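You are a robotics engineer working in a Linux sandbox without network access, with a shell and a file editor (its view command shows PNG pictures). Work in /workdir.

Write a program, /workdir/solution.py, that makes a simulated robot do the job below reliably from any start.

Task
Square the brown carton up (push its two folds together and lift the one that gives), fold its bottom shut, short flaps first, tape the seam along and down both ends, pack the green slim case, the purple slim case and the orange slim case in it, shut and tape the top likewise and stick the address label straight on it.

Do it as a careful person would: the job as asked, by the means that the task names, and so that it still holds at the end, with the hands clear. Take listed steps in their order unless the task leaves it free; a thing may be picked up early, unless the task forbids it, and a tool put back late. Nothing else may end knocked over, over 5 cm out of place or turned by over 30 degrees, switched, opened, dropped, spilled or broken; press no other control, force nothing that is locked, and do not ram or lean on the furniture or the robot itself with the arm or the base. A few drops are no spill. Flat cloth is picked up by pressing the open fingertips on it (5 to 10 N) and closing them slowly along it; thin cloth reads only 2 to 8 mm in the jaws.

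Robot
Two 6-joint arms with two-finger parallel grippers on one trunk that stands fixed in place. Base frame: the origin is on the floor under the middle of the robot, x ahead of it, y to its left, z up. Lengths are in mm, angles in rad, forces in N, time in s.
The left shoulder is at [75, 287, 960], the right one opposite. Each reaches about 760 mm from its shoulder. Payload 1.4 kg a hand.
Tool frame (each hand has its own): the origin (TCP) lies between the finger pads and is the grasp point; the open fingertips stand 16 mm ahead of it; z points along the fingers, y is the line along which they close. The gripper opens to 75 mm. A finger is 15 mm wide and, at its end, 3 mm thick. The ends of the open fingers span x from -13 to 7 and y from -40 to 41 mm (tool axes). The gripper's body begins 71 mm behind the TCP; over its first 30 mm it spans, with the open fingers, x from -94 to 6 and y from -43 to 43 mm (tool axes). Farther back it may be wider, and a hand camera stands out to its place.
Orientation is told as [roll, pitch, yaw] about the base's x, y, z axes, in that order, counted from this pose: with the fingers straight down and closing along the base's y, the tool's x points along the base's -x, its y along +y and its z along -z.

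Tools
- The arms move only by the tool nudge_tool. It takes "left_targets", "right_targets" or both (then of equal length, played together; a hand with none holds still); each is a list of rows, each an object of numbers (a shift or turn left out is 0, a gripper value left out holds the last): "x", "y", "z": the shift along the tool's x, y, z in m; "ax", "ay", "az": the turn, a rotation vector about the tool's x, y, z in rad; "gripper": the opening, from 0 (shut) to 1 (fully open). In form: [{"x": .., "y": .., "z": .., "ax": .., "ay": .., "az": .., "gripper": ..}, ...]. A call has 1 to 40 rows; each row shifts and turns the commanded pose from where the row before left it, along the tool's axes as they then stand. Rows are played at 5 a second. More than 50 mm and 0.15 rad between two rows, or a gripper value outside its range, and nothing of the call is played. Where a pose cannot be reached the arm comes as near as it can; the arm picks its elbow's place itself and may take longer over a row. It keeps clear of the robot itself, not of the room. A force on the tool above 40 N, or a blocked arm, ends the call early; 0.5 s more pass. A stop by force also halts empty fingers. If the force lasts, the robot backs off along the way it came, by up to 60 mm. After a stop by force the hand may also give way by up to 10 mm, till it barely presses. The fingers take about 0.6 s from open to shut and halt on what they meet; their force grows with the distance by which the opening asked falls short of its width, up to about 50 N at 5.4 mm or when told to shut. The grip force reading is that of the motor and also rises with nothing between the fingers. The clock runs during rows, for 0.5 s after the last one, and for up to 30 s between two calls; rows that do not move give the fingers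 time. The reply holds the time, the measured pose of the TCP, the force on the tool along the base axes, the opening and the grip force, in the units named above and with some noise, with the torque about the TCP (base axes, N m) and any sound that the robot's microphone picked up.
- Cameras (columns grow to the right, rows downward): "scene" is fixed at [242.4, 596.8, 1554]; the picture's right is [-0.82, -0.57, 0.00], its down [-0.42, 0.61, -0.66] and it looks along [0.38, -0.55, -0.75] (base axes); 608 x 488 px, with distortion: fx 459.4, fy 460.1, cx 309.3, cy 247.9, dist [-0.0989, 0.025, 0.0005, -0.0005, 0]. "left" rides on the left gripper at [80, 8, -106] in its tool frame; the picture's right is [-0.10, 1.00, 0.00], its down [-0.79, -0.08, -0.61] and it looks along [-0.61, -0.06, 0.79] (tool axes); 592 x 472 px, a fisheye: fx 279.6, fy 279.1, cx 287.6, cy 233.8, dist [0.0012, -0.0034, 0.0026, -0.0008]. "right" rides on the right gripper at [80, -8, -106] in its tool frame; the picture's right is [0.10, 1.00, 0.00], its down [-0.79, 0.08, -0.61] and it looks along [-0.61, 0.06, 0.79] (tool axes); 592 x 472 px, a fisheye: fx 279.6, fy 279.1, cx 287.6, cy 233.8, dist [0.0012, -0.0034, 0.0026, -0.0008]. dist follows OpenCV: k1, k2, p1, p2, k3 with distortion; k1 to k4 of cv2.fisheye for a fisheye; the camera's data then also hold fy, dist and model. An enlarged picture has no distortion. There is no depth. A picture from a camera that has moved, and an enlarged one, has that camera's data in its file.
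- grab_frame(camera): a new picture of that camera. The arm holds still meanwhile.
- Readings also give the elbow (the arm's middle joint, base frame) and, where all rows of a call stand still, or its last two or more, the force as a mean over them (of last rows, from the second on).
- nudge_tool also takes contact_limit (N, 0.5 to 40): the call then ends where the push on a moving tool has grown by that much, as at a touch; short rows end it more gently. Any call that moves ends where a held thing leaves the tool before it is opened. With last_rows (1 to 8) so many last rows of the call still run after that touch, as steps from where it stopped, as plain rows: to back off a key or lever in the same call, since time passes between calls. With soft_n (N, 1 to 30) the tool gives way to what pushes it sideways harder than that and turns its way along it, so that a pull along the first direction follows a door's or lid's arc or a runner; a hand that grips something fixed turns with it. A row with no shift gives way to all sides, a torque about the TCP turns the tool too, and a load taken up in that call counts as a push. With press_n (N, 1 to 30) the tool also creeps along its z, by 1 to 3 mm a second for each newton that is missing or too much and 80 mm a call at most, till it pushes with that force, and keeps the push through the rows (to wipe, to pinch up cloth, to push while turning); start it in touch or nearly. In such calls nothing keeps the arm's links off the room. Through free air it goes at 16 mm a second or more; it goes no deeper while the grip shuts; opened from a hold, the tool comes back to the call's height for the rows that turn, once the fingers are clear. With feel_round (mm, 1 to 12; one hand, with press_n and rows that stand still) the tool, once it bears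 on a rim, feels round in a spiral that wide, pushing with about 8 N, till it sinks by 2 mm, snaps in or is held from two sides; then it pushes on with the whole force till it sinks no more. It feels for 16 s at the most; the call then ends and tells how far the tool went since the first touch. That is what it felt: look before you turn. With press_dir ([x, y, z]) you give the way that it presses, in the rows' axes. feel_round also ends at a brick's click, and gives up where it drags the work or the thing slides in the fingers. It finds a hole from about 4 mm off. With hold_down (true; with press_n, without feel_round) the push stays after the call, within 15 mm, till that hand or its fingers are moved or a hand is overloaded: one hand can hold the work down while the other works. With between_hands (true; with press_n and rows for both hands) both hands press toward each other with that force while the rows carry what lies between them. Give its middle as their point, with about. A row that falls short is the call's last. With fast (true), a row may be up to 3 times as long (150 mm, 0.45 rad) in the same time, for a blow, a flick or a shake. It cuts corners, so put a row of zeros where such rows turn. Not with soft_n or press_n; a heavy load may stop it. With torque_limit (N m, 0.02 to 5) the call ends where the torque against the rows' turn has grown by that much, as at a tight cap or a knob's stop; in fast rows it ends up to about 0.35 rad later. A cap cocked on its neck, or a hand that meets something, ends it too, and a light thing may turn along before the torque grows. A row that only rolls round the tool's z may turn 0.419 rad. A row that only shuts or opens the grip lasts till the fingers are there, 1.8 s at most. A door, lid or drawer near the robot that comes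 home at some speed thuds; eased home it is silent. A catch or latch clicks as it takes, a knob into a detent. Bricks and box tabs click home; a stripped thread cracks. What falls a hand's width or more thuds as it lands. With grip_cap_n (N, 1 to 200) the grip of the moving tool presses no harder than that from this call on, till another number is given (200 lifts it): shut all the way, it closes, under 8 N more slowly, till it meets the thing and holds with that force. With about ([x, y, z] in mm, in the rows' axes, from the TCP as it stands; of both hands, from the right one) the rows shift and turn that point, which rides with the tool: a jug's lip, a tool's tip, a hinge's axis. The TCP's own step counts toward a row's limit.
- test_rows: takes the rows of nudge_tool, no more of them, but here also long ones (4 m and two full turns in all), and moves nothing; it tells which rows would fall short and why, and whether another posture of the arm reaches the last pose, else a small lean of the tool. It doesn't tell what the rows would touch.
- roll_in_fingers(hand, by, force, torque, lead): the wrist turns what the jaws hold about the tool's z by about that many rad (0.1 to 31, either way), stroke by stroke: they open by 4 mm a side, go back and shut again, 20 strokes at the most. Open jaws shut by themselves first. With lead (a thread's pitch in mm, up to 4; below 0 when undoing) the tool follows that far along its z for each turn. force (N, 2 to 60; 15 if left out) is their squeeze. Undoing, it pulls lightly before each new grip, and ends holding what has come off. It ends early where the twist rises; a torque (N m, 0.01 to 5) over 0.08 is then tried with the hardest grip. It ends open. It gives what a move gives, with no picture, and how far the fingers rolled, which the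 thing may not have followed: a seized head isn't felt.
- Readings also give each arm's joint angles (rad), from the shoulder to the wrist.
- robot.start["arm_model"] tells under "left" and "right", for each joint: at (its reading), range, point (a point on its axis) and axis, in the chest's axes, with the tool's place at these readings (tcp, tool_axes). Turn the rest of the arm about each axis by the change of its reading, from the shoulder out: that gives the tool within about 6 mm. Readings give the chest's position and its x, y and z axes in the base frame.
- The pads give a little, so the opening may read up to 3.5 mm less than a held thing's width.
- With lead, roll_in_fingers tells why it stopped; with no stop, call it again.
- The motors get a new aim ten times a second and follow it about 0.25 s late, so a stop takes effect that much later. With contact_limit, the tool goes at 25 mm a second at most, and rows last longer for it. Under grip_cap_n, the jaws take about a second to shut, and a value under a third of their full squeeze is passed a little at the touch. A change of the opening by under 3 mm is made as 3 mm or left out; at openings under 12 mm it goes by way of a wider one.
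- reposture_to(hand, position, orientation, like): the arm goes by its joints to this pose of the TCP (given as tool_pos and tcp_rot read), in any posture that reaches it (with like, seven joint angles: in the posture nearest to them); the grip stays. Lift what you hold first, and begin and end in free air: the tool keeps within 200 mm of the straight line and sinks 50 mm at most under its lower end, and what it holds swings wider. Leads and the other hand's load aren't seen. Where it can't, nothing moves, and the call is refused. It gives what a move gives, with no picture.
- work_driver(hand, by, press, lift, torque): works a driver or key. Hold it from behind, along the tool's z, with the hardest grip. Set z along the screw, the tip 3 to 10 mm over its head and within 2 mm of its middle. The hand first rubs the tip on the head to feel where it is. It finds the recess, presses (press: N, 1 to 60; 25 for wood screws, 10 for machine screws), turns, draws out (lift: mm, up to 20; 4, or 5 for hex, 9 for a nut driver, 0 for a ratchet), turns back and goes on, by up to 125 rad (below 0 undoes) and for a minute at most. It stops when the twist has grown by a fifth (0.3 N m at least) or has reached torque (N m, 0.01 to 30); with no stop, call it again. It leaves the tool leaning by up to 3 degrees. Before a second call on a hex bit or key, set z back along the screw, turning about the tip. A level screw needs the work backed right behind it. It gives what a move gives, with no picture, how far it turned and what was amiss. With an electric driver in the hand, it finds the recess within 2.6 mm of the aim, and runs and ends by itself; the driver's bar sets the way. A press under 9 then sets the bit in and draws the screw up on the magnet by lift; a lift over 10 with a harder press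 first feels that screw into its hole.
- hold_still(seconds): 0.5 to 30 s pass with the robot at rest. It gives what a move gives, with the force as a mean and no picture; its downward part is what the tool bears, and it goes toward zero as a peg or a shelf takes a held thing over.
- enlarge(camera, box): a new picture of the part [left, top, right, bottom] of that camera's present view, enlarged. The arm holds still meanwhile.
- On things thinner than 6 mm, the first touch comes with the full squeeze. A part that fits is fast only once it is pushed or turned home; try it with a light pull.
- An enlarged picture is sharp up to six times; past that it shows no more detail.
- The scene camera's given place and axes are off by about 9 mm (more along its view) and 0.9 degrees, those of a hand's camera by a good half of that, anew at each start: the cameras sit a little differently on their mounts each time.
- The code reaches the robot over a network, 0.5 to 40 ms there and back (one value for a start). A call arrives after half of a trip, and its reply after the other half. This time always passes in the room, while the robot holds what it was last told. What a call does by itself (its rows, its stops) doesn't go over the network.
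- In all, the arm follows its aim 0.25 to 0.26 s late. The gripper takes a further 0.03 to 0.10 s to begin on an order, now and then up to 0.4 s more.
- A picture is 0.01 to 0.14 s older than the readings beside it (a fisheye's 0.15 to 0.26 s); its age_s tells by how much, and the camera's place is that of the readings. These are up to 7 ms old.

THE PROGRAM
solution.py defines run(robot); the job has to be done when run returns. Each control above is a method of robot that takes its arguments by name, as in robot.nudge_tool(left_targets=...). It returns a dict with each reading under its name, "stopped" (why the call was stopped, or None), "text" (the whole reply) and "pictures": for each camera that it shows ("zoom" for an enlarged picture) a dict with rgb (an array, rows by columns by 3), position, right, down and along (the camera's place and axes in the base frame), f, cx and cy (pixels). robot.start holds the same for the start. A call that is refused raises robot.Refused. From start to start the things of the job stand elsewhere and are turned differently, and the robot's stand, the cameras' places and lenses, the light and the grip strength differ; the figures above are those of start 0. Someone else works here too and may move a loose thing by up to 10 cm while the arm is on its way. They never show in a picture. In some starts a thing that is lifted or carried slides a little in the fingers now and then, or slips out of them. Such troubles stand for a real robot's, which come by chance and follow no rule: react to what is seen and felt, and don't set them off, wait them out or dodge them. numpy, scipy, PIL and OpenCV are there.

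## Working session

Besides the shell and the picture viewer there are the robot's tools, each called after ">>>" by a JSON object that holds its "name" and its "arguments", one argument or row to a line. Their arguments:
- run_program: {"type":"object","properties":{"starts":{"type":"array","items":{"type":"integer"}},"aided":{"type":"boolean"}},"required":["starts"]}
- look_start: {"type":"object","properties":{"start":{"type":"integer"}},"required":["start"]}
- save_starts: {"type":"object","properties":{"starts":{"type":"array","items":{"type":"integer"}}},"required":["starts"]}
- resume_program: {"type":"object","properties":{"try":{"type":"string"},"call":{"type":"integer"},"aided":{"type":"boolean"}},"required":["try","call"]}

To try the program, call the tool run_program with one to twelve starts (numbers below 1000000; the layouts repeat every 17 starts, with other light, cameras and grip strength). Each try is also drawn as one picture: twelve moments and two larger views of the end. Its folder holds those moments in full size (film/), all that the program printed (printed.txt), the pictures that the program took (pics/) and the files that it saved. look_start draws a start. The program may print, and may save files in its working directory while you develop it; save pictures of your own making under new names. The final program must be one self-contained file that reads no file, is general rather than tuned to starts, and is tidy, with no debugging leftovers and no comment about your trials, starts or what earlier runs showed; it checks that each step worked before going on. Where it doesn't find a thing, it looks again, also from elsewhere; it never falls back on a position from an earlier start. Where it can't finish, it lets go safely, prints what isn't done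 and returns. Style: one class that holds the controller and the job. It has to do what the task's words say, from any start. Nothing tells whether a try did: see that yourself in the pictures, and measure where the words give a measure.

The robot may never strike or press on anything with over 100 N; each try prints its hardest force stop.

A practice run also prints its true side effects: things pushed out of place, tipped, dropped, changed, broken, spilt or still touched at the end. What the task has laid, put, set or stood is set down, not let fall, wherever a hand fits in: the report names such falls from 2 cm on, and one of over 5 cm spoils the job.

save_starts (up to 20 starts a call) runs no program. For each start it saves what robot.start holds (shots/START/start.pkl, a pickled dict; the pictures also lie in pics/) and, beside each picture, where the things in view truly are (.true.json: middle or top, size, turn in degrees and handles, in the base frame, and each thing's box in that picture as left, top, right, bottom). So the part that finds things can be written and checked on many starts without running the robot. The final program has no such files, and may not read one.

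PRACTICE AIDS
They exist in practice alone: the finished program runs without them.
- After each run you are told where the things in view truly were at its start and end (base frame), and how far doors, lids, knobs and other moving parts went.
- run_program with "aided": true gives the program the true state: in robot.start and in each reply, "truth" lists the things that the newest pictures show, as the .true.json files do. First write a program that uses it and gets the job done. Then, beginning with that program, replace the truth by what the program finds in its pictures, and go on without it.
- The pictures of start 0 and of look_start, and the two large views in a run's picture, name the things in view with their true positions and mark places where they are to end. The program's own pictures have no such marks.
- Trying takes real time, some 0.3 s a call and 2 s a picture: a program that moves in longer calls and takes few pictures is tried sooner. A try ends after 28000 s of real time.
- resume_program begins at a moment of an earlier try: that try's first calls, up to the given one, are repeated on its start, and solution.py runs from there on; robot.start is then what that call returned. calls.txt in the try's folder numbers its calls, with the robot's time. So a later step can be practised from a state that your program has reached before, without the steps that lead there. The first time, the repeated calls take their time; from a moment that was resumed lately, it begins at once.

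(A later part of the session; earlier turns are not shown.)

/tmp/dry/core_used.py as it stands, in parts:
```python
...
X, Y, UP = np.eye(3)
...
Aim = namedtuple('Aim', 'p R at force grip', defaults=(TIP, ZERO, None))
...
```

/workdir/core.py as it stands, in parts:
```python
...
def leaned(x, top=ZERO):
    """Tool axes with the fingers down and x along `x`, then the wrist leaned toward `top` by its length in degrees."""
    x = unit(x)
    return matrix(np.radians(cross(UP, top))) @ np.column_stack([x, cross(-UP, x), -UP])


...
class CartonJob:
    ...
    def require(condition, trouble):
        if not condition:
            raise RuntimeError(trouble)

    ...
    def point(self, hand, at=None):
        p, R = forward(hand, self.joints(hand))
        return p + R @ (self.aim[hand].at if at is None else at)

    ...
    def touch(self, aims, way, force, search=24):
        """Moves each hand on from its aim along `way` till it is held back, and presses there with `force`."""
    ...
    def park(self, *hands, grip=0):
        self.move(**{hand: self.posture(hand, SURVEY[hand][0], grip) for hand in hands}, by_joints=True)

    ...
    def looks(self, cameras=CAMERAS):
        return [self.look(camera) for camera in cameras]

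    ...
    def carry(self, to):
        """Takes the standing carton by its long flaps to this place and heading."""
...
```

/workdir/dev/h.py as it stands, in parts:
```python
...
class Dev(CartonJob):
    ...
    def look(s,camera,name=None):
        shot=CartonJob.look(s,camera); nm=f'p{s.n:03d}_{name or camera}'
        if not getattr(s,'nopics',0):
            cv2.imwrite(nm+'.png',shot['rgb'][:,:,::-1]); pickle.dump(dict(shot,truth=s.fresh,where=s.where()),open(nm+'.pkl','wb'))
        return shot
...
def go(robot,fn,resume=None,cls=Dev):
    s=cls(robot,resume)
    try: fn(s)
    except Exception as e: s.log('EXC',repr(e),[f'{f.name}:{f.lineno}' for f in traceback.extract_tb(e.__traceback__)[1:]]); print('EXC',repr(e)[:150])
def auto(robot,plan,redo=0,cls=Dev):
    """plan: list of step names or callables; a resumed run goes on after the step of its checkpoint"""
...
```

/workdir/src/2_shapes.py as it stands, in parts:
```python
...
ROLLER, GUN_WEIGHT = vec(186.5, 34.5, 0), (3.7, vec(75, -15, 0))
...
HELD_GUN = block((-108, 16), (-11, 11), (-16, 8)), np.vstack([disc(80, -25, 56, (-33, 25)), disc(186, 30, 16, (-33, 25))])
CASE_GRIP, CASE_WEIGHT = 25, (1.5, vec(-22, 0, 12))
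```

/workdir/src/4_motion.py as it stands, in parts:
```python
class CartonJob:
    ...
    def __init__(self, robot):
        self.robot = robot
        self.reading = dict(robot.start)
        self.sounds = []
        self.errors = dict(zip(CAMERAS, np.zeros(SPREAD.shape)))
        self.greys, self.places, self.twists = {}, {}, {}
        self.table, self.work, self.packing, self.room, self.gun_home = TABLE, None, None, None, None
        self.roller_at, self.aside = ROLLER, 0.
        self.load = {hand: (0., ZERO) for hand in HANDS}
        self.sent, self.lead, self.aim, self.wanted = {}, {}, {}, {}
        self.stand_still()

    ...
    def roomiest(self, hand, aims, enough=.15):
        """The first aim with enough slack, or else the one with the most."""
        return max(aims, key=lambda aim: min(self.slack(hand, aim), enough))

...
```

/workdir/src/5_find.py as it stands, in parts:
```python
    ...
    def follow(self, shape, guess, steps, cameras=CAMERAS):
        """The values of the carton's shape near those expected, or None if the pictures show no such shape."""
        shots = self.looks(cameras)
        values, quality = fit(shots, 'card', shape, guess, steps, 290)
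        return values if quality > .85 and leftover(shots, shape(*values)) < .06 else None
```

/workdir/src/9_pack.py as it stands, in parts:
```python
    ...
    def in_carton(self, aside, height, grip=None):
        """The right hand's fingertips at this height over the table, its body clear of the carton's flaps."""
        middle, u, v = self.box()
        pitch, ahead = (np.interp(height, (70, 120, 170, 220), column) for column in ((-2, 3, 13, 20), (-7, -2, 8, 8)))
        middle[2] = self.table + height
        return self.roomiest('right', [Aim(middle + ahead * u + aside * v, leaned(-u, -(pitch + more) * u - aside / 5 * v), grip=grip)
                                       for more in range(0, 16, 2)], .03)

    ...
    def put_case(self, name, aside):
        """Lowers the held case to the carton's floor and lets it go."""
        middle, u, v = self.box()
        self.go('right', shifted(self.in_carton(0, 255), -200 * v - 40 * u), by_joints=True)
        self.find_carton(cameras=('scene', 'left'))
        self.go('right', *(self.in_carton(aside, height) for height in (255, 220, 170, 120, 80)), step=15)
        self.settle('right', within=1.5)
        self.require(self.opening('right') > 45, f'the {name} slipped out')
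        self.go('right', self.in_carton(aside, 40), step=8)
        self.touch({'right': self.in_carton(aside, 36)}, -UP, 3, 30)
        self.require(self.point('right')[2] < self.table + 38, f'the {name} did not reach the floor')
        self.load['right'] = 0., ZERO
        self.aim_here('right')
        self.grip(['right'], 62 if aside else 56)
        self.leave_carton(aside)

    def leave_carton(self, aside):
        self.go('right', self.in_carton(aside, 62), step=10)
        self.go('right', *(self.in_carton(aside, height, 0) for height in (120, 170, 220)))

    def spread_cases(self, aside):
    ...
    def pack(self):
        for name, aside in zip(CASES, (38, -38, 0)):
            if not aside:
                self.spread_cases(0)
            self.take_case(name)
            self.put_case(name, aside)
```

```bash
cd /workdir; cat src/1_vision.py; cat dev/h.py dev/L dev/T dev/F dev/build.py dev/py dev/ov.py dev/gap.py
```

```text
# Joint angles (degrees) from which the cameras are calibrated; the first is the resting place.
SURVEY = {
    'left': [(-25, -38, 128, 62, 78, -30), (38, 31, 63, 74, 137, -82), (66, 38, 102, 63, 168, -56),
             (-11, -34, 149, -18, 90, -53), (48, 6, 161, -60, 143, -48), (56, 40, 61, 77, 158, 80),
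             (39, 40, 46, 73, 130, 79), (44, 17, 76, 79, 105, 95), (43, 13, 65, 71, 91, 46),
             (-41, 1, 161, -31, 24, 109), (-18, 15, 161, -63, 59, 57), (12, -37, 153, -32, 71, 101),
             (-24, 24, 47, 79, 57, -25)],
    'right': [(0, -25, 116, 66, 75, 0), (52, 46, 61, 57, 149, -70), (66, 32, 49, 78, 169, -20),
              (43, -26, 107, 42, 94, -68), (3, -26, 104, 50, 55, -87), (59, 27, 145, -78, 142, -88),
              (46, 34, 137, -66, 103, -76), (-10, -37, 149, -3, 61, -32), (48, 16, 135, -63, 77, 82),
              (-12, -1, 115, 70, 17, 72), (40, 30, 54, 73, 75, 92), (60, 14, 85, 60, 112, 107),
              (55, 57, 43, 59, 148, 44)]}
# Further postures from which either hand looks for what did not show.
LOOKOUTS = (-25, -38, 128, 62, 78, -30), (5, 5, 95, 62, 85, 0), (35, 0, 95, 70, 105, 40)
# Likely size of each camera's errors: six joint offsets, shift and twist of the mount, focal length.
SPREAD = np.array([[.03] * 6 + [4.] * 3 + [.006] * 3 + [.005]] * 2 + [[0.] * 6 + [7.] * 3 + [.01] * 3 + [.005]])


def pixels(shot, local):
    """Pixels of points given in the camera's axes."""
    off_axis = np.hypot(local[..., 0], local[..., 1]) + 1e-9
    k = shot['dist']
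    if shot['model'] == 'fisheye':
        angle = np.arctan2(off_axis, local[..., 2])
        radius = angle * np.polyval([*k[::-1], 1], np.minimum(angle, 1.4) ** 2)
    else:
        radius = off_axis / np.maximum(local[..., 2], .01 * off_axis)
        radius = radius * np.polyval([k[1], k[0], 1], np.minimum(radius, 1.2) ** 2)
    scale = vec(shot['f'], shot['fy']) / (1 + shot['stretch'])
    return local[..., :2] * (radius / off_axis)[..., None] * scale + (shot['cx'], shot['cy'])


def project(shot, points):
    return pixels(shot, (np.asarray(points, float) - shot['place']) @ shot['axes'])


def rays(shot, where):
    """Unit rays in the camera's axes through these pixels."""
    K = np.array([[shot['f'], 0, shot['cx']], [0, shot['fy'], shot['cy']], [0, 0, 1]])
    undistort = cv2.fisheye.undistortPoints if shot['model'] == 'fisheye' else cv2.undistortPoints
    flat = undistort(np.asarray(where, float).reshape(-1, 1, 2), K, np.array(shot['dist'], float))[:, 0]
    along = np.column_stack([flat, np.ones(len(flat))])
    return along / np.linalg.norm(along, axis=1, keepdims=True)


def block(xs, ys, zs):
    return np.array([(x, y, z) for x in xs for y in ys for z in zs], float)


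def rod(a, b, radius):
    side = unit(cross(b - a, vec(.3, .5, .8)))
    ring = [radius * (side * cos(t) + cross(unit(b - a), side) * sin(t)) for t in range(0, 360, 45)]
    return np.array([a + (b - a) * t + r for t in np.linspace(0, 1, 4) for r in ring])


def robot_parts(hand, q, opening):
    """Point clouds of the arm's convex parts: fingers, rail and motor first."""
    places, axes, p, R = chain(hand, q)
    profile = ((16, -5, 2), (-12, -31, 7), (-33, -50, 16), (-51, -95, 24), (-70, -95, 26))
    parts = [np.vstack([block((x, 7), (s * opening / 2, s * (opening / 2 + thick)), (z,)) for z, x, thick in pair])
             for s in (1, -1) for pair in zip(profile, profile[1:])]
    parts += [block((-97, -45, 7), (-44, 0, 44), (-68, -92)), rod(vec(-46, 0, -90), vec(-46, 0, -200), 34),
              rod(vec(-20, 8 * SIDE[hand], -126), vec(105, 8 * SIDE[hand], -126), 22)]
    links = [rod(places[i] - 30 * unit(places[i + 1] - places[i]), places[i + 1] + 30 * unit(places[i + 1] - places[i]), 52)
             for i in (1, 2, 3)]
    bend = places[2] + turn(axes[2], -45) @ (places[3] - places[2]) * .3
    links.append(np.vstack([rod(places[2], bend, 55), rod(bend, places[3], 45)]))
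    return [part @ R.T + p for part in parts] + links


def hidden(shot, margin):
    """Where the arms, or the screens named in the picture, hide the room."""
    mask = np.zeros(shot['rgb'].shape[:2], np.uint8)
    parts = [part for hand, (q, opening) in shot['arms'].items()
             for part in robot_parts(hand, q, opening)[:9 if hand == shot['camera'] else None]]
    for part in parts + shot.get('screens', []):
        local = (part - shot['place']) @ shot['axes']
        local = local[local[:, 2] > .1 * np.linalg.norm(local, axis=1)]
        if len(local) > 2:
            cv2.fillConvexPoly(mask, cv2.convexHull(pixels(shot, local).astype(np.int32)), 1)
    return cv2.dilate(mask, np.ones((2 * margin + 1,) * 2, np.uint8)) > 0


def features(shot):
    """Rays and descriptors of the picture's landmarks."""
    grey = cv2.resize(cv2.cvtColor(shot['rgb'], cv2.COLOR_RGB2GRAY), None, fx=2, fy=2, interpolation=cv2.INTER_CUBIC)
    free = cv2.resize((~hidden(shot, 20)).astype(np.uint8), None, fx=2, fy=2, interpolation=cv2.INTER_NEAREST)
    points, looks = cv2.SIFT_create(1500, contrastThreshold=.02, enable_precise_upscale=True).detectAndCompute(grey, free)
    if len(points) < 2:
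        return np.tile(UP, (2, 1)), np.zeros((2, 128), np.float32)
    return rays(shot, np.array([point.pt for point in points]) / 2 - .25), np.sqrt(looks / looks.sum(1, keepdims=True))


def matches(a, b):
    """Index pairs of the landmarks that two pictures share."""
    alike = a['looks'] @ b['looks'].T
    j = alike.argmax(1)
    second, first = np.partition(alike, -2, 1)[:, -2:].T
    i = np.flatnonzero((alike.argmax(0)[j] == np.arange(len(j))) & (1 - first < .6 * (1 - second)))
    A, B = a['rays'][i], b['rays'][j[i]]
    skew = np.cross(A @ a['axes'].T, B @ b['axes'].T) @ unit(a['place'] - b['place'] + 1e-6)
    keep = (A[:, 2] > .3) & (B[:, 2] > .3) & (abs(skew) < .15)
    if keep.sum() < 15:
        return []
    i, A, B = i[keep], A[keep], B[keep]
    agree = cv2.findEssentialMat(A[:, :2] / A[:, 2:], B[:, :2] / B[:, 2:], np.eye(3), cv2.RANSAC, .999, .004)[1]
    return [] if agree is None or agree.sum() < 14 else [(k, j[k]) for k in i[agree.ravel() > 0]]


def sightings(shots):
    """Picture number, landmark number and ray for each sighting of a landmark seen at least three times."""
    leader, groups = {}, {}

    def root(key):
        while leader.setdefault(key, key) != key:
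            key = leader[key]
        return key

    shots = [dict(shot, **dict(zip(('rays', 'looks'), features(shot)))) for shot in shots]
    for a in range(len(shots)):
        for b in range(a):
            for i, j in matches(shots[a], shots[b]):
                leader[root((a, i))] = root((b, j))
    for key in list(leader):
        groups.setdefault(root(key), []).append(key)
    tracks = [[key for key in group if sum(key[0] == other[0] for other in group) == 1] for group in groups.values()]
    tracks = [t for t in tracks if len(t) >= 3 and np.ptp([shots[a]['place'] for a, _ in t], axis=0).max() > 60]
    if len(tracks) < 40:
        raise RuntimeError('too few landmarks to calibrate the cameras')
    seen = [(a, n, shots[a]['rays'][i]) for n, track in enumerate(tracks) for a, i in track]
    return [np.array(column) for column in zip(*seen)]


def ray_misses(origins, directions, landmark, weights):
    """Each ray's angular miss of the point nearest to all rays of its landmark."""
    across = (np.eye(3) - directions[:, :, None] * directions[:, None]) * weights[:, None, None]
    terms = np.concatenate([across, across @ origins[:, :, None]], 2)
    sums = np.add.reduceat(terms, np.flatnonzero(np.diff(landmark, prepend=-1)))
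    points = np.linalg.solve(sums[:, :, :3] + 1e-9 * np.eye(3), sums[:, :, 3:])[landmark, :, 0] - origins
    return points / np.linalg.norm(points, axis=1, keepdims=True) - directions
"""dev harness: logging, pictures, truth, checkpoints"""
import sys,os,pickle,copy,inspect,time,traceback
sys.path[:0]=['/workdir','/workdir/dev']
_src=''.join(open(f).read() for f in sorted(__import__('glob').glob('/workdir/src/[0-9]*.py')))
open('core_used.py','w').write(_src); sys.path.insert(0,os.getcwd()); sys.dont_write_bytecode=True
from core_used import *
np.set_printoptions(precision=1,suppress=True,linewidth=200)
def I(v): return str(np.round(np.asarray(v,float)).astype(int).tolist()).replace(' ','')
SKIP=('robot','lf','tf')
class Dev(CartonJob):
    def __init__(s,robot,resume=None):
        s.n=0; s.lf=open('log.txt','w'); s.tf=open('trace.txt','w'); s.truth={}; s.fresh={}
        CartonJob.__init__(s,robot); s.note(robot.start)
        if resume:
            t,c=resume; d=pickle.load(open(f'/workdir/runs/{t}/ck{c}.pk','rb')); s.__dict__.update(d); s.reading.update({k:v for k,v in robot.start.items() if k!='pictures'})
            for f in d.get('extra',{}): pass
    def note(s,r):
        if r.get('truth') is not None:
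            s.fresh={t['name']:t for t in r['truth']}; s.truth.update(s.fresh)
    def log(s,*a): print(*a,file=s.lf,flush=True); print('==',*a,file=s.tf,flush=True)
    def ck(s,tag=''):
        pickle.dump({k:v for k,v in s.__dict__.items() if k not in SKIP},open(f'ck{s.n}.pk','wb')); s.log('CK',s.n,tag,'t%.0f'%s.reading['clock'])
    def call(s,control,**k):
        r=CartonJob.call(s,control,**k); s.n+=1; s.note(r)
        for l in r['text'].split('\n'):
            if not l.startswith(('clock','stops so','left_','right_','chest','left joints','right joints')) and l.strip() and control!='grab_frame': (s.log if not l.startswith('heard') else lambda *a:print(*a,file=s.tf))('  #%d>>'%s.n,l[:170])
        return r
    def where(s):
        return '<'.join(f'{f.function}:{f.lineno}' for f in inspect.stack(0)[2:6] if f.function not in('go','together','move','grip','run','<module>','look','where'))[:60]
    def move(s,left=None,right=None,**k):
        try: CartonJob.move(s,left,right,**k)
        finally:
            for h,w in zip(HANDS,(left,right)):
                if w:
                    a=s.aim[h]; R=forward(h,s.joints(h))[1]
                    print(f"#{s.n} t{s.reading['clock']:.0f} {s.where()} {h[0]} p{I(s.point(h))} e{I(s.point(h)-a.p)} r{I(np.degrees(rotvec(R@a.R.T)))} F{I(s.push(h))} g{s.opening(h):.0f} m{s.slack(h,a):.2f}",file=s.tf,flush=True)
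    def look(s,camera,name=None):
        shot=CartonJob.look(s,camera); nm=f'p{s.n:03d}_{name or camera}'
        if not getattr(s,'nopics',0):
            cv2.imwrite(nm+'.png',shot['rgb'][:,:,::-1]); pickle.dump(dict(shot,truth=s.fresh,where=s.where()),open(nm+'.pkl','wb'))
        return shot
    def T(s,name=''): return s.truth[('brown carton '+name).strip()]
    def flaps(s,end='bottom'): return ' '.join('%s%.0f'%(n[0],s.truth.get(f'brown carton {n} {end} flap',{'now':-99})['now']) for n in('left','right','front','back'))+' sq%.0f'%s.T('left wall')['now']
    def spot(s,name,shots,near=None):
        p=CartonJob.spot(s,name,shots,near); tn={'flat carton':'brown carton','tape gun':'red tape gun'}.get(name,name.replace(' case',' slim case')); t=s.truth.get(tn); o=''
        if t and p is not None:
            c=vec(*t['centre']); yaw=t['yaw']
            if name=='flat carton': c=c+turn(UP,yaw)@vec(85,0,0)
            if name=='tape gun': c=c+turn(UP,yaw)@vec(-91,-16,0)
            if name in('flat carton','address label'): yaw+=90
            o='d'+I([*(p[:2]-c[:2]),(p[3]-yaw+90)%180-90])
        print('spot',name,None if p is None else I(p),o,'q%.2f'%QL[-1],file=s.tf if p is not None else s.lf,flush=True); return p
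    def follow(s,shape,guess,steps,*a,**k):
        p=CartonJob.follow(s,shape,guess,steps,*a,**k); print('follow',shape.__name__,None if p is None else I(p),'q%.2f l%.3f'%(QL[-1],LL[-1]),s.tru(),file=s.tf if p is not None else s.lf,flush=True); return p
    def tru(s):
        try:
            f,k,l,r=(vec(*s.T(n)['centre']) for n in('','back wall','left wall','right wall')); c=(f+k+l+r)/4; v=f-k; v*=np.sign(v[1])
            return 'TRUE '+I([*c,heading(v)-90])+' B '+s.flaps()+' T '+s.flaps('top')[:-5]
        except KeyError: return 'TRUE ?'
import core_used as _C
QL=[0];LL=[0]; _fit,_lo=_C.fit,_C.leftover
def _f(*a,**k):
    r=_fit(*a,**k); QL.append(r[1]); return r
def _l(*a,**k):
    r=_lo(*a,**k); LL.append(r); return r
_C.fit,_C.leftover=_f,_l
def steps(s,*names):
    for n in names:
        getattr(s,n)(); s.ck(n+' '+s.tru())
def go(robot,fn,resume=None,cls=Dev):
    s=cls(robot,resume)
    try: fn(s)
    except Exception as e: s.log('EXC',repr(e),[f'{f.name}:{f.lineno}' for f in traceback.extract_tb(e.__traceback__)[1:]]); print('EXC',repr(e)[:150])
def auto(robot,plan,redo=0,cls=Dev):
    """plan: list of step names or callables; a resumed run goes on after the step of its checkpoint"""
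    import glob
    res=None
    if robot.start['clock']>1:
        c=[]
        for f in sorted(glob.glob('/workdir/runs/*/ck*.pk'))[::-1][:400]:
            try: d=pickle.load(open(f,'rb')); r=d['reading']
            except Exception: continue
            c.append((abs(r['clock']-robot.start['clock'])/10+sum(length(vec(*r[h+'_tool_pos'])-robot.start[h+'_tool_pos']) for h in HANDS),len(c),f,d['n']))
        e,_,f,n=min(c); res=f.split('/')[-2],n
    def main(s):
        if res: s.log('resumed',res,'%.2f'%e)
        k=plan.count(0) or getattr(s,'stage',2 if res else 0)-redo*bool(res)
        for i,st in list(enumerate(plan))[k:]:
            s.nopics=st=='calibrate'
            if isinstance(st,str): n,*a=st.split(':'); getattr(s,n)(*a)
            else: st(s)
            s.stage=i+1; s.ck((st if isinstance(st,str) else st.__name__)+' '+s.tru())
    go(robot,main,res,cls)
def _fo(s,hand,flap,a,b,_f=CartonJob.fold_on):
    try: _f(s,hand,flap,a,b)
    finally:
        if s.truth: s.note(s.call('grab_frame',camera='scene')); print('   ',flap,b,'tw',s.twists[flap],s.tru(),file=s.tf)
Dev.fold_on=_fo
def _ro(s,aim,n,f,_f=CartonJob.roll):
    k=len(s.sounds); r=_f(s,aim,n,f); c,u,v=s.box(); B=np.c_[u,v,UP]
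    print('    roll',I((s.point('left')-c-52.5*UP)@B),I(s.push('left')@B),I((s.point('right')-c-52.5*UP)@B),[x[7:] for x in s.sounds[k:]],file=s.tf); return r
Dev.roll=_ro
def inhand(s):
    if not s.truth: return
    s.looks(('scene','left')); t=s.fresh.get('red tape gun')
    if t:
        p,R=forward('left',s.joints('left')); s.log('gun centre',I((vec(*t['centre'])-p)@R),'(45,-16,0) handle',[I((vec(*h)-p)@R) for h in t.get('handles',[])],'(-46,0,0) w',s.opening('left'))
def unfold(s,shot,name):
    m,u,v=s.box(); top=m+52.5*UP; o=[]
    for c,a,hl in((top-113.5*u-50*UP,UP,50),(top,u,114),(top+113.5*u-50*UP,-UP,50)):
        g=plane(c,a,v,hl,88,1); o.append(np.dstack([sample(shot,shot['rgb'][:,:,k].astype(np.float32),g) for k in(2,1,0)]))
    cv2.imwrite(name+'.png',np.hstack(o).astype(np.uint8))
def chk(s):
    s.find_carton((90,90,90,90)); m,u,v=s.box(); top=m+52.5*UP
    unfold(s,s.look('scene'),'u0')
    a=Aim(top+135*u+100*v+20*UP,leaned(u+.5*v,10*v)); s.go('left',shifted(a,60*UP),by_joints=True); s.go('left',a,rest=2); unfold(s,s.look('left'),'u1'); s.retreat('left'); s.park('left')
    a=Aim(top-125*u-100*v+20*UP,leaned(-u-.5*v,-10*v)); s.go('right',shifted(a,60*UP),by_joints=True); s.go('right',a,rest=2); unfold(s,s.look('right'),'u2'); s.retreat('right'); s.park('right')

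def _cg(s,_f=CartonJob.check_gun):
    try: _f(s)
    finally: print('    gun',np.round(s.roller_at-ROLLER,1),'q%.2f'%QL[-1],file=s.tf)
Dev.check_gun=_cg
#!/bin/bash
# logs of the newest N runs (all starts of those runs)
cd /workdir/runs; n=$(ls | cut -c1-3 | sort -u | tail -n ${1:-1}); for k in $n; do for d in ${k}_*; do echo "--- $d"; sed 's/  */ /g' $d/log.txt | cut -c1-${2:-260}; done; done
#!/bin/bash
# trace of run $1 from call $2 (to $3)
awk -v a=$2 -v b=${3:-99999} '/^#/{n=substr($1,2)+0} n>=a&&n<=b' /workdir/runs/$1*/trace.txt | grep -v "settle:" | sed -E 's/ t[0-9]+ ([a-z_]+):[0-9]+[^ ]* / \1 /; s/_shape//' | cut -c1-150
#!/bin/bash
# montage of film frames: F run i j k...
r=$(ls -d /workdir/runs/$1* | head -1); shift; fs=(); a=($r/film/*.png); for i in "$@"; do fs+=("${a[$i]}"); done
python3 /workdir/dev/mont.py /workdir/dev/a.png ${C:-3} ${W:-500} "${fs[@]}"
import glob
open('/workdir/core.py','w').write(''.join(open(f).read() for f in sorted(glob.glob('/workdir/src/[0-9]*.py'))))
#!/bin/bash
PYTHONPATH=$PYTHONPATH:/workdir/dev exec timeout ${T:-500} python3 "$@"
"""ov.py run 'x,y,z,a,lower,f,n,l,r' pics... : fit + overlay"""
import sys,pickle,glob
import core; sys.modules["core_used"]=core
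from core import *
np.set_printoptions(precision=1,suppress=True)
g=np.array(eval(sys.argv[2]),float)
sh=[pickle.load(open(glob.glob(f'/workdir/runs/{sys.argv[1]}*/p{f}*.pkl')[0],'rb')) for f in sys.argv[3:]]
for s in [[x] for x in sh]+[sh]:
    r=fit(s,'card',standing_shape,g,(20,20,0,4,0,0,0,4,4),290); print([x['camera'] for x in s],r,leftover(s,standing_shape(*r[0])))
o=[]
for s in sh:
    im=s['rgb'][:,:,::-1].copy(); im[hidden(s,3)]//=2; im[(likeness(s,'card')<-.5)&(np.indices(im.shape[:2]).sum(0)%6==0)]=(255,0,0)
    for p in standing_shape(*r[0]):
        q=p[[0,1,3,2,0]]; q=np.vstack([np.linspace(a,b,12) for a,b in zip(q,q[1:])]); cv2.polylines(im,[project(s,q).astype(np.int32)],False,(0,255,0),1)
    o.append(cv2.resize(im,(600,480)))
cv2.imwrite('/workdir/dev/a.png',np.hstack(o))
"""clearances from the source's own robot model"""
from dd import *
from scipy.spatial import cKDTree, ConvexHull
def dense(part,n=160,rng=np.random.default_rng(0)):
    i=rng.integers(0,len(part),(n,2)); t=rng.random((n,1)); return np.vstack([part,part[i[:,0]]*t+part[i[:,1]]*(1-t)])
def q_of(h,a): return inverse(h,a.p-a.R@a.at,a.R)
def cloud(h,a,w=0): return [dense(p) for p in robot_parts(h,q_of(h,a),w)]
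NM=['f']*8+['rail','motor','cam','upper','fore','wrist']
def gun_cloud(a):
    tcp=a.p-a.R@a.at
    P=[block(np.arange(-110,40,12),(-12,12),(-12,12)),np.array([(80+54*cos(t),-25+54*sin(t),z) for t in range(0,360,15) for z in(-29,0,29)]),np.array([(x,y,z) for x in range(20,199,10) for y in np.linspace(np.interp(x,(20,140,198),(-15,-30,15)),np.interp(x,(20,80,170),(15,30,47)),6) for z in(-29,29)])]
    return [p@a.R.T+tcp for p in P]
def between(A,B,na=NM,nb=NM):
    best=(1e9,)
    for i,a in enumerate(A):
        t=cKDTree(a)
        for j,b in enumerate(B): best=min(best,(round(t.query(b)[0].min()),na[i],nb[j]))
    return best
def wrists(a,b):
    A,B=chain('left',q_of('left',a))[0],chain('right',q_of('right',b))[0]; return round(length(A[3]-B[3])),round(length(A[4]-B[4]))
class G(D):
    """logs the least clearance of each move"""
    def lag_for(s,*a): return np.zeros(6)
    def command_for(s,h,q,aim):
        s.wanted[h]=q; return np.clip(q-flex(h,q,np.zeros(6)),LOW+.003,HIGH-.003)
    def push(s,h): return vec(.1,.1,.1)
    def touch(s,aims,way,force,search=24): s.move(**{h:shifted(a,way*(a.p@UP-s.box()[0][2]-52.5-(12 if a.at[0]>99 else 0) if way[2] else 7)) for h,a in aims.items()})
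    def call(s,c,**k):
        if c=='nudge_tool' and getattr(s,'watch',0):
            n=len(k.get('left_targets',k.get('right_targets')))
            for i in range(0,n,2):
                r=D.call(s,c,**{a:(b[i:i+2] if a.endswith('targets') else b) for a,b in k.items()})
                A={h:Aim(*forward(h,s.joints(h)),ZERO) for h in HANDS}
                L=cloud('left',A['left'],s.opening('left')); nl=NM
                if s.load["left"][0]>3: L=L+gun_cloud(A['left']); nl=NM+['handle','roll','head']
                s.worst=min(s.worst,between(L,cloud('right',A['right'],s.opening('right')),nl)+wrists(A['left'],A['right']))
            return r
        return D.call(s,c,**k)
    def move(s,*a,**k):
        s.worst=(1e9,); D.move(s,*a,**k)
        if s.worst[0]<getattr(s,'watch',0): print('  ',s.where()[:34],s.worst)
```

```bash
cd /workdir; python3 - <<'E'
import re
p='src/9_pack.py'; s=open(p).read()
s=s.replace("""        self.touch({'right': self.in_carton(aside, 36)}, -UP, 3, 30)
        self.require(self.point('right')[2] < self.table + 38, f'the {name} did not reach the floor')
""","""        for height in (22, 14, 6, -2):
            self.go('right', self.in_carton(aside, height), step=6)
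            if self.point('right')[2] < self.table + 27:
                break
        self.require(self.point('right')[2] < self.table + 36, f'the {name} did not reach the floor')
""")
open(p,'w').write(s)
p='src/2_shapes.py'; s=open(p).read()
s=s.replace("CASE_GRIP, CASE_WEIGHT = 25, (1.5,","CASE_GRIP, CASE_WEIGHT = 25, (1.,")
open(p,'w').write(s)
E
cat > solution.py <<'E'
import sys; sys.path.insert(0,'/workdir/dev')
from h import *
def back(s): s.park('right'); s.looks(); s.carry(s.work)
def run(robot): auto(robot,[0,'pack',back])
E
ls runs/092_start4 | head -50; tail -5 runs/092_start4/calls.txt
```

```text
calls.txt
ck405.pk
ck426.pk
core_used.py
film
film.png
log.txt
p406_left.pkl
p406_left.png
p407_right.pkl
p407_right.png
p408_scene.pkl
p408_scene.png
p410_left.pkl
p410_left.png
p411_right.pkl
p411_right.png
p412_scene.pkl
p412_scene.png
p424_left.pkl
p424_left.png
p425_right.pkl
p425_right.png
p426_scene.pkl
p426_scene.png
p427_left.pkl
p427_left.png
p428_right.pkl
p428_right.png
p429_scene.pkl
p429_scene.png
p431_left.pkl
p431_left.png
p432_right.pkl
p432_right.png
p433_scene.pkl
p433_scene.png
p439_scene.pkl
p439_scene.png
p440_left.pkl
p440_left.png
pics
printed.txt
solution.py
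trace.txt
444 696.9 s nudge_tool
445 697.8 s nudge_tool
446 699.8 s nudge_tool
447 700.7 s nudge_tool
448 701.7 s nudge_tool
```

>>> {"name": "resume_program", "arguments": {
  "try": "092_start4",
  "call": 426,
  "aided": true
}}

```text
start 4: the program ran to its end; ended at 806 s after 95 calls; force stops 0; side effects: parcel orange is still touched; picture: runs/093_start4/film.png
truly, at the start (base frame, mm): brown carton middle [435.0, 235.0, 742.0], turned -90.0 degrees; green slim case middle [317.0, -175.0, 759.0], turned -90.0 degrees; brown carton inside top [390.0, 235.0, 828.0], turned -90.0 degrees; purple slim case middle [401.0, -175.0, 759.0], turned -90.0 degrees; orange slim case middle [485.0, -175.0, 759.0], turned -90.0 degrees; address label middle [605.0, -180.0, 815.0], turned -90.0 degrees; brown carton right bottom flap middle [345.0, 40.0, 745.0], turned to -0.0 degrees (shut 90.0, open 0.0); brown carton back bottom flap middle [341.0, 65.0, 752.0], turned to 0.0 degrees (shut 90.0, open 0.0); brown carton back wall middle [435.0, 65.0, 752.0], turned to 178.0 degrees (shut 90.0, open 0.0); brown carton front bottom flap middle [341.0, 235.0, 742.0], turned to 0.0 degrees (shut 90.0, open 0.0); brown carton left bottom flap middle [345.0, 260.0, 749.0], turned to 0.0 degrees (shut 90.0, open 0.0); brown carton back top flap middle [529.0, 65.0, 752.0], turned to 0.0 degrees (shut 90.0, open 0.0); brown carton left wall middle [435.0, 260.0, 749.0], turned to 2.0 degrees (shut 90.0, open 0.0); label feeder middle [631.0, -180.0, 777.0], turned -90.0 degrees; brown carton front top flap middle [529.0, 235.0, 742.0], turned to 0.0 degrees (shut 90.0, open 0.0); brown carton left top flap middle [525.0, 260.0, 749.0], turned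 to 0.0 degrees (shut 90.0, open 0.0)
truly, at the end (base frame, mm): brown carton middle [394.0, 112.0, 792.0], turned -4.0 degrees; green slim case middle [402.0, 84.0, 766.0], turned 176.0 degrees; purple slim case middle [413.0, -35.0, 766.0], turned 176.0 degrees; orange slim case middle [363.0, -178.0, 1013.0], turned 177.0 degrees; address label middle [605.0, -180.0, 815.0], turned -90.0 degrees; brown carton back top flap middle [383.0, -61.0, 886.0], turned to 0.2 degrees (shut 90.0, open 0.0); brown carton back wall middle [383.0, -61.0, 792.0], turned to 90.2 degrees (shut 90.0, open 0.0); brown carton left top flap middle [277.0, 33.0, 882.0], turned to -0.5 degrees (shut 90.0, open 0.0); red tape gun middle [364.0, 424.0, 769.0], turned 99.0 degrees; brown carton right top flap middle [501.0, 18.0, 882.0], turned to -1.4 degrees (shut 90.0, open 0.0); brown carton left wall middle [277.0, 33.0, 792.0], turned to 89.8 degrees (shut 90.0, open 0.0); brown carton front top flap middle [394.0, 111.0, 886.0], turned to 1.1 degrees (shut 90.0, open 0.0); brown carton right wall middle [500.0, 18.0, 792.0], turned to 89.8 degrees (shut 90.0, open 0.0); brown carton left bottom flap middle [320.0, 30.0, 745.0], turned to 89.7 degrees (shut 90.0, open 0.0); label feeder middle [631.0, -180.0, 777.0], turned -90.0 degrees
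truly, parts that move: brown carton right bottom flap turns from 90 (shut) to 0 (open) degrees: -0 at the start, -0 to 89.9 on the way, 89.7 at the end; brown carton back bottom flap turns from 90 (shut) to 0 (open) degrees: 0 at the start, 0 to 90 on the way, 90 at the end; brown carton back wall turns from 90 (shut) to 0 (open) degrees: 178 at the start, 90.2 to 178 on the way, 90.2 at the end; brown carton front bottom flap turns from 90 (shut) to 0 (open) degrees: 0 at the start, 0 to 90.2 on the way, 90 at the end; brown carton left bottom flap turns from 90 (shut) to 0 (open) degrees: 0 at the start, 0 to 89.9 on the way, 89.7 at the end; brown carton back top flap turns from 90 (shut) to 0 (open) degrees: 0 at the start, 0 to 1.6 on the way, 0.2 at the end; brown carton left wall turns from 90 (shut) to 0 (open) degrees: 2 at the start, 2 to 89.8 on the way, 89.8 at the end; brown carton front top flap turns from 90 (shut) to 0 (open) degrees: 0 at the start, 0 to 1.2 on the way, 1.1 at the end
EXC RuntimeError('the carton does not stand as it should')
```

```bash
cd /workdir; dev/L; dev/T 093 430 | cut -c1-130
```

```text
--- 093_start4
resumed ('092_start4', 426) 1.09
spot purple case None q0.47
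 #480>> the right forearm leant on something, up to 6 N
 #481>> the right forearm leant on something, up to 7 N
 #482>> the right forearm leant on something, up to 7 N
spot orange case None q-0.00
follow standing_shape None q0.83 l0.001 TRUE [388,26,792,-4] B l90 r90 f90 b90 sq90 T l-0 r-1 f1 b0
EXC RuntimeError('the carton does not stand as it should') ['main:90', 'pack:1418', 'put_case:1384', 'find_carton:1047', 'require:522']
#430 come_to r p[320,-193,863] e[1,0,0] r[0,0,0] F[0,0,0] g68 m0.57
spot green case [314,-172,737,-89] d[-3,3,1] q0.87
#434 take_case r p[315,-193,789] e[1,0,0] r[0,0,0] F[0,0,0] g68 m0.82
#435 take_case r p[314,-194,755] e[0,0,1] r[0,0,0] F[0,0,-1] g68 m0.78
#436 take_case r p[315,-193,755] e[0,0,1] r[0,0,0] F[0,0,-1] g51 m0.78
#437 take_case r p[315,-194,846] e[0,0,2] r[0,0,0] F[0,0,-1] g51 m0.65
#438 put_case r p[339,-179,994] e[1,2,2] r[0,0,0] F[0,0,-1] g51 m0.37
follow standing [381,17,790,-2,90,0,0,-2,4] q0.92 l0.000 TRUE [386,18,792,-4] B l90 r90 f90 b90 sq90 T l0 r1 f1 b1
#441 put_case r p[376,59,821] e[0,4,4] r[1,0,0] F[0,0,-1] g51 m0.42
#443 put_case r p[375,58,781] e[0,3,4] r[1,0,0] F[0,0,-1] g51 m0.52
#444 put_case r p[377,59,765] e[1,4,6] r[1,-1,0] F[0,0,-2] g51 m0.57
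#445 put_case r p[377,59,765] e[1,4,13] r[1,-1,0] F[0,1,-4] g51 m0.59
#446 put_case r p[376,59,765] e[1,4,21] r[1,-1,0] F[0,1,-7] g51 m0.61
#447 put_case r p[376,60,765] e[1,4,30] r[1,0,0] F[1,2,-9] g51 m0.63
#448 put_case r p[382,65,760] e[6,5,-5] r[1,-1,0] F[-1,-1,2] g62 m0.57
#449 leave_carton r p[374,53,792] e[-1,-2,-8] r[-1,1,0] F[0,0,2] g62 m0.45
#450 leave_carton r p[390,57,958] e[0,2,1] r[0,1,0] F[0,0,0] g0 m0.33
#454 retreat l p[235,373,996] e[0,5,-1] r[0,1,0] F[-1,-1,1] g0 m0.36
#454 retreat r p[392,60,1003] e[2,3,5] r[1,-1,0] F[0,0,-1] g0 m0.10
#455 find l p[230,367,1000] e[-1,1,2] r[0,0,1] F[1,0,-2] g0 m0.43
#455 find r p[231,-363,1001] e[1,3,4] r[0,-1,0] F[1,-1,-3] g0 m0.41
spot purple case [398,-173,738,90] d[-3,2,0] q0.98
#459 come_to r p[401,-188,863] e[3,7,-1] r[0,-1,0] F[0,-1,0] g68 m0.49
spot purple case [397,-171,731,-90] d[-4,4,0] q0.98
#463 take_case r p[395,-191,786] e[-2,2,-2] r[0,0,0] F[0,0,1] g68 m0.75
#466 take_case r p[398,-192,754] e[1,1,1] r[0,0,0] F[0,0,0] g68 m0.87
#467 take_case r p[399,-191,754] e[2,2,1] r[0,0,0] F[0,0,0] g51 m0.87
#468 take_case r p[398,-193,844] e[1,0,0] r[0,0,0] F[0,0,0] g51 m0.56
#469 put_case r p[340,-179,995] e[0,2,2] r[0,0,0] F[0,0,-1] g51 m0.38
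follow standing [384,21,790,-3,90,0,0,-2,6] q0.92 l0.001 TRUE [389,24,792,-3] B l90 r90 f90 b90 sq90 T l-0 r1 f1 b1
#472 put_case r p[376,-13,820] e[0,4,3] r[1,0,0] F[0,0,-1] g51 m0.24
#477 put_case r p[378,-13,784] e[3,4,6] r[1,-1,0] F[0,0,-2] g51 m0.34
#478 put_case r p[384,-8,773] e[8,9,13] r[2,-2,0] F[-1,-1,-4] g51 m0.38
#479 put_case r p[389,-3,769] e[14,14,18] r[3,-3,0] F[-1,-1,-6] g51 m0.41
==   #480>> the right forearm leant on something, up to 6 N
#480 put_case r p[393,0,766] e[18,17,23] r[4,-4,0] F[-1,-1,-7] g51 m0.43
==   #481>> the right forearm leant on something, up to 7 N
#481 put_case r p[395,1,765] e[20,18,29] r[5,-4,0] F[-2,-1,-9] g51 m0.45
==   #482>> the right forearm leant on something, up to 7 N
#482 put_case r p[398,1,764] e[3,0,-1] r[0,0,0] F[0,0,0] g62 m0.47
#483 leave_carton r p[375,-15,792] e[-1,2,-7] r[0,0,0] F[0,0,2] g62 m0.27
#484 leave_carton r p[389,-14,960] e[-2,3,2] r[0,0,0] F[0,0,-1] g0 m0.13
#485 spread_cases r p[375,24,794] e[-3,3,2] r[0,0,0] F[0,0,0] g0 m0.36
#490 spread_cases r p[378,25,765] e[1,4,7] r[1,0,0] F[0,0,-2] g0 m0.46
#491 spread_cases r p[380,28,764] e[2,7,5] r[2,-1,0] F[0,-1,-1] g55 m0.46
#492 spread_cases r p[380,28,764] e[2,7,5] r[2,-1,0] F[0,-1,-1] g45 m0.46
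#493 leave_carton r p[373,21,796] e[-4,0,-4] r[0,1,0] F[1,0,1] g45 m0.34
#494 leave_carton r p[393,23,960] e[1,3,2] r[1,0,-1] F[0,0,-1] g0 m0.21
#498 retreat l p[239,365,996] e[0,0,-2] r[-1,1,0] F[-1,0,1] g0 m0.38
#498 retreat r p[394,23,1001] e[1,0,4] r[1,-1,0] F[0,0,-1] g0 m-0.03
#499 find l p[232,366,1001] e[1,1,3] r[0,0,0] F[1,0,-2] g0 m0.43
#499 find r p[231,-364,1000] e[1,1,3] r[0,-1,0] F[1,-1,-2] g0 m0.41
spot orange case [482,-172,735,-89] d[-3,3,1] q0.81
#503 come_to r p[480,-193,864] e[-2,1,0] r[0,0,0] F[0,0,0] g68 m0.31
spot orange case [482,-172,729,-90] d[-3,3,0] q0.97
#507 take_case r p[483,-192,792] e[1,2,3] r[0,0,0] F[0,0,-1] g68 m0.55
#512 take_case r p[485,-195,756] e[3,-1,3] r[0,-1,0] F[0,0,-1] g68 m0.65
#517 take_case r p[481,-193,752] e[-1,1,-2] r[0,0,0] F[0,0,1] g51 m0.65
#518 take_case r p[482,-193,846] e[0,1,3] r[0,0,0] F[0,0,-1] g51 m0.37
#519 put_case r p[347,-177,998] e[4,0,6] r[0,-1,0] F[0,0,-2] g51 m0.41
== EXC RuntimeError('the carton does not stand as it should') ['main:90', 'pack:1418', 'put_case:1384', 'find_carton:1047', 'requi
```

View /workdir/runs/093_start4/film.png

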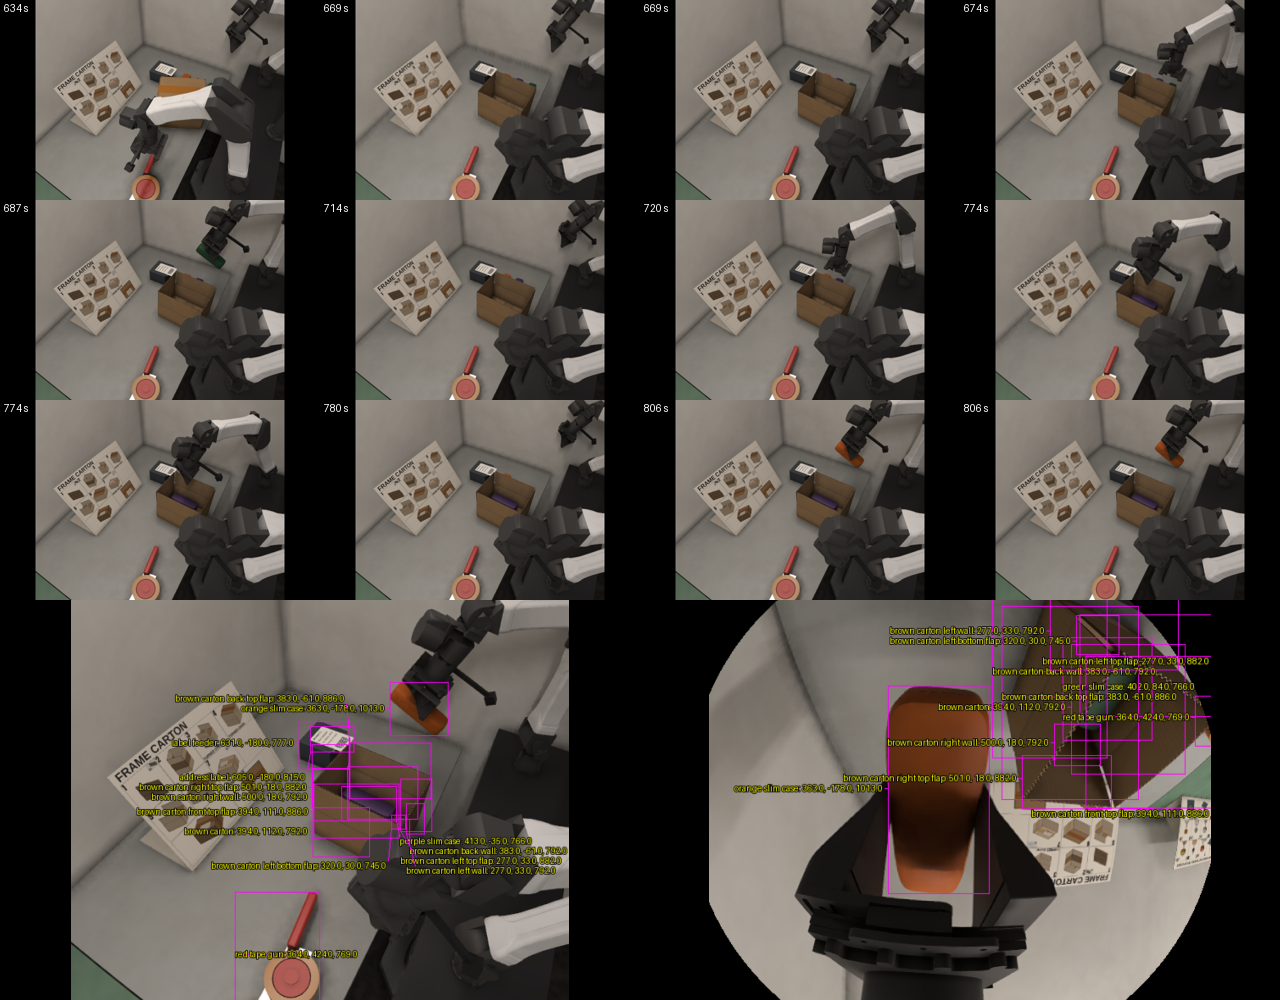

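```bash
cd /workdir; python3 - <<'E'
p='src/9_pack.py'; s=open(p).read()
s=s.replace("""        for height in (22, 14, 6, -2):
            self.go('right', self.in_carton(aside, height), step=6)
            if self.point('right')[2] < self.table + 27:
                break
        self.require(self.point('right')[2] < self.table + 36, f'the {name} did not reach the floor')
""","""        for nudge in (0, 0, 5, -5, 10, -10):
            self.go('right', self.in_carton(aside + nudge, 22), self.in_carton(aside + nudge, 16), step=6)
            if self.point('right')[2] < self.table + 34:
                break
        self.require(self.point('right')[2] < self.table + 36, f'the {name} did not reach the floor')
""")
s=s.replace("""        return self.roomiest('right', [Aim(middle + ahead * u + aside * v, leaned(-u, -(pitch + more) * u - aside / 5 * v), grip=grip)
                                       for more in range(0, 16, 2)], .03)""","""        lean = np.interp(aside, (-36, -10, 10, 38), (12, 0, 0, -7))
        return self.roomiest('right', [Aim(middle + ahead * u + aside * v, leaned(-u, lean * v - (pitch + more) * u), grip=grip)
                                       for more in range(0, 16, 2)], .03)""")
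s=s.replace("(38, -38, 0)","(38, -36, 0)")
s=s.replace("""            self.put_case(name, aside)""","""            self.put_case(name, aside)
            self.packed.append(name)""")
s=s.replace("""        self.go('right', *(self.in_carton(aside, height, 0) for height in (120, 170, 220)))""","""        self.go('right', *(self.in_carton(aside, height, 0) for height in (120, 170, 220)))
        self.look('right')""")
open(p,'w').write(s)
p='src/2_shapes.py'; s=open(p).read()
s=s.replace("CASE_GRIP, CASE_WEIGHT = 25, (1.,","CASE_GRIP, CASE_WEIGHT = 25, (.6,")
open(p,'w').write(s)
p='src/4_motion.py'; s=open(p).read()
s=s.replace("self.roller_at, self.aside = ROLLER, 0.\n        self.load","self.roller_at, self.aside, self.packed = ROLLER, 0., []\n        self.load")
open(p,'w').write(s)
p='src/5_find.py'; s=open(p).read()
s=s.replace("quality > .85 and leftover","quality > .85 - .05 * len(self.packed) and leftover")
open(p,'w').write(s)
E
cat > solution.py <<'E'
import sys; sys.path.insert(0,'/workdir/dev')
from h import *
def back(s): s.park('right'); s.looks(); s.carry(s.work)
def run(robot): auto(robot,[0,'pack',back,'shut_flaps'])
E
```

```text
(no output)
```

>>> {"name": "resume_program", "arguments": {
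  "try": "092_start4",
  "call": 426,
  "aided": true
}}

```text
start 4: the program ran to its end; ended at 978 s after 220 calls; force stops 0; side effects: parcel front top is still touched; parcel back top is still touched; picture: runs/094_start4/film.png
truly, at the start (base frame, mm): brown carton middle [435.0, 235.0, 742.0], turned -90.0 degrees; green slim case middle [317.0, -175.0, 759.0], turned -90.0 degrees; brown carton inside top [390.0, 235.0, 828.0], turned -90.0 degrees; purple slim case middle [401.0, -175.0, 759.0], turned -90.0 degrees; orange slim case middle [485.0, -175.0, 759.0], turned -90.0 degrees; address label middle [605.0, -180.0, 815.0], turned -90.0 degrees; brown carton right bottom flap middle [345.0, 40.0, 745.0], turned to -0.0 degrees (shut 90.0, open 0.0); brown carton back bottom flap middle [341.0, 65.0, 752.0], turned to 0.0 degrees (shut 90.0, open 0.0); brown carton back wall middle [435.0, 65.0, 752.0], turned to 178.0 degrees (shut 90.0, open 0.0); brown carton front bottom flap middle [341.0, 235.0, 742.0], turned to 0.0 degrees (shut 90.0, open 0.0); brown carton left bottom flap middle [345.0, 260.0, 749.0], turned to 0.0 degrees (shut 90.0, open 0.0); brown carton back top flap middle [529.0, 65.0, 752.0], turned to 0.0 degrees (shut 90.0, open 0.0); brown carton left wall middle [435.0, 260.0, 749.0], turned to 2.0 degrees (shut 90.0, open 0.0); label feeder middle [631.0, -180.0, 777.0], turned -90.0 degrees; brown carton front top flap middle [529.0, 235.0, 742.0], turned to 0.0 degrees (shut 90.0, open 0.0); brown carton left top flap middle [525.0, 260.0, 749.0], turned to 0.0 degrees (shut 90.0, open 0.0)
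truly, at the end (base frame, mm): brown carton middle [355.0, 143.0, 792.0], turned 24.0 degrees; purple slim case middle [429.0, 17.0, 766.0], turned -155.0 degrees; orange slim case middle [406.0, 73.0, 766.0], turned -155.0 degrees; address label middle [605.0, -180.0, 815.0], turned -90.0 degrees; brown carton front top flap middle [372.0, 104.0, 843.0], turned to 90.3 degrees (shut 90.0, open 0.0); brown carton back top flap middle [408.0, 24.0, 847.0], turned to 84.6 degrees (shut 90.0, open 0.0); brown carton right top flap middle [453.0, 92.0, 839.0], turned to 90.0 degrees (shut 90.0, open 0.0); brown carton left top flap middle [328.0, 36.0, 839.0], turned to 90.0 degrees (shut 90.0, open 0.0); brown carton front bottom flap middle [372.0, 104.0, 742.0], turned to 90.0 degrees (shut 90.0, open 0.0); brown carton right wall middle [493.0, 109.0, 792.0], turned to 89.8 degrees (shut 90.0, open 0.0); brown carton back wall middle [426.0, -15.0, 792.0], turned to 90.2 degrees (shut 90.0, open 0.0); brown carton left wall middle [288.0, 19.0, 792.0], turned to 89.8 degrees (shut 90.0, open 0.0); red tape gun middle [364.0, 424.0, 769.0], turned 99.0 degrees; label feeder middle [631.0, -180.0, 777.0], turned -90.0 degrees; leaflet middle [804.0, 150.0, 873.0], turned -90.0 degrees
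truly, parts that move: brown carton right bottom flap turns from 90 (shut) to 0 (open) degrees: -0 at the start, -0 to 89.8 on the way, 89.7 at the end; brown carton back bottom flap turns from 90 (shut) to 0 (open) degrees: 0 at the start, 0 to 90 on the way, 90 at the end; brown carton back wall turns from 90 (shut) to 0 (open) degrees: 178 at the start, 90.2 to 178 on the way, 90.2 at the end; brown carton front bottom flap turns from 90 (shut) to 0 (open) degrees: 0 at the start, 0 to 90.1 on the way, 90 at the end; brown carton left bottom flap turns from 90 (shut) to 0 (open) degrees: 0 at the start, 0 to 89.8 on the way, 89.7 at the end; brown carton back top flap turns from 90 (shut) to 0 (open) degrees: 0 at the start, 0 to 90.3 on the way, 84.6 at the end; brown carton left wall turns from 90 (shut) to 0 (open) degrees: 2 at the start, 2 to 89.8 on the way, 89.8 at the end; brown carton front top flap turns from 90 (shut) to 0 (open) degrees: 0 at the start, -3.4 to 90.3 on the way, 90.3 at the end
```

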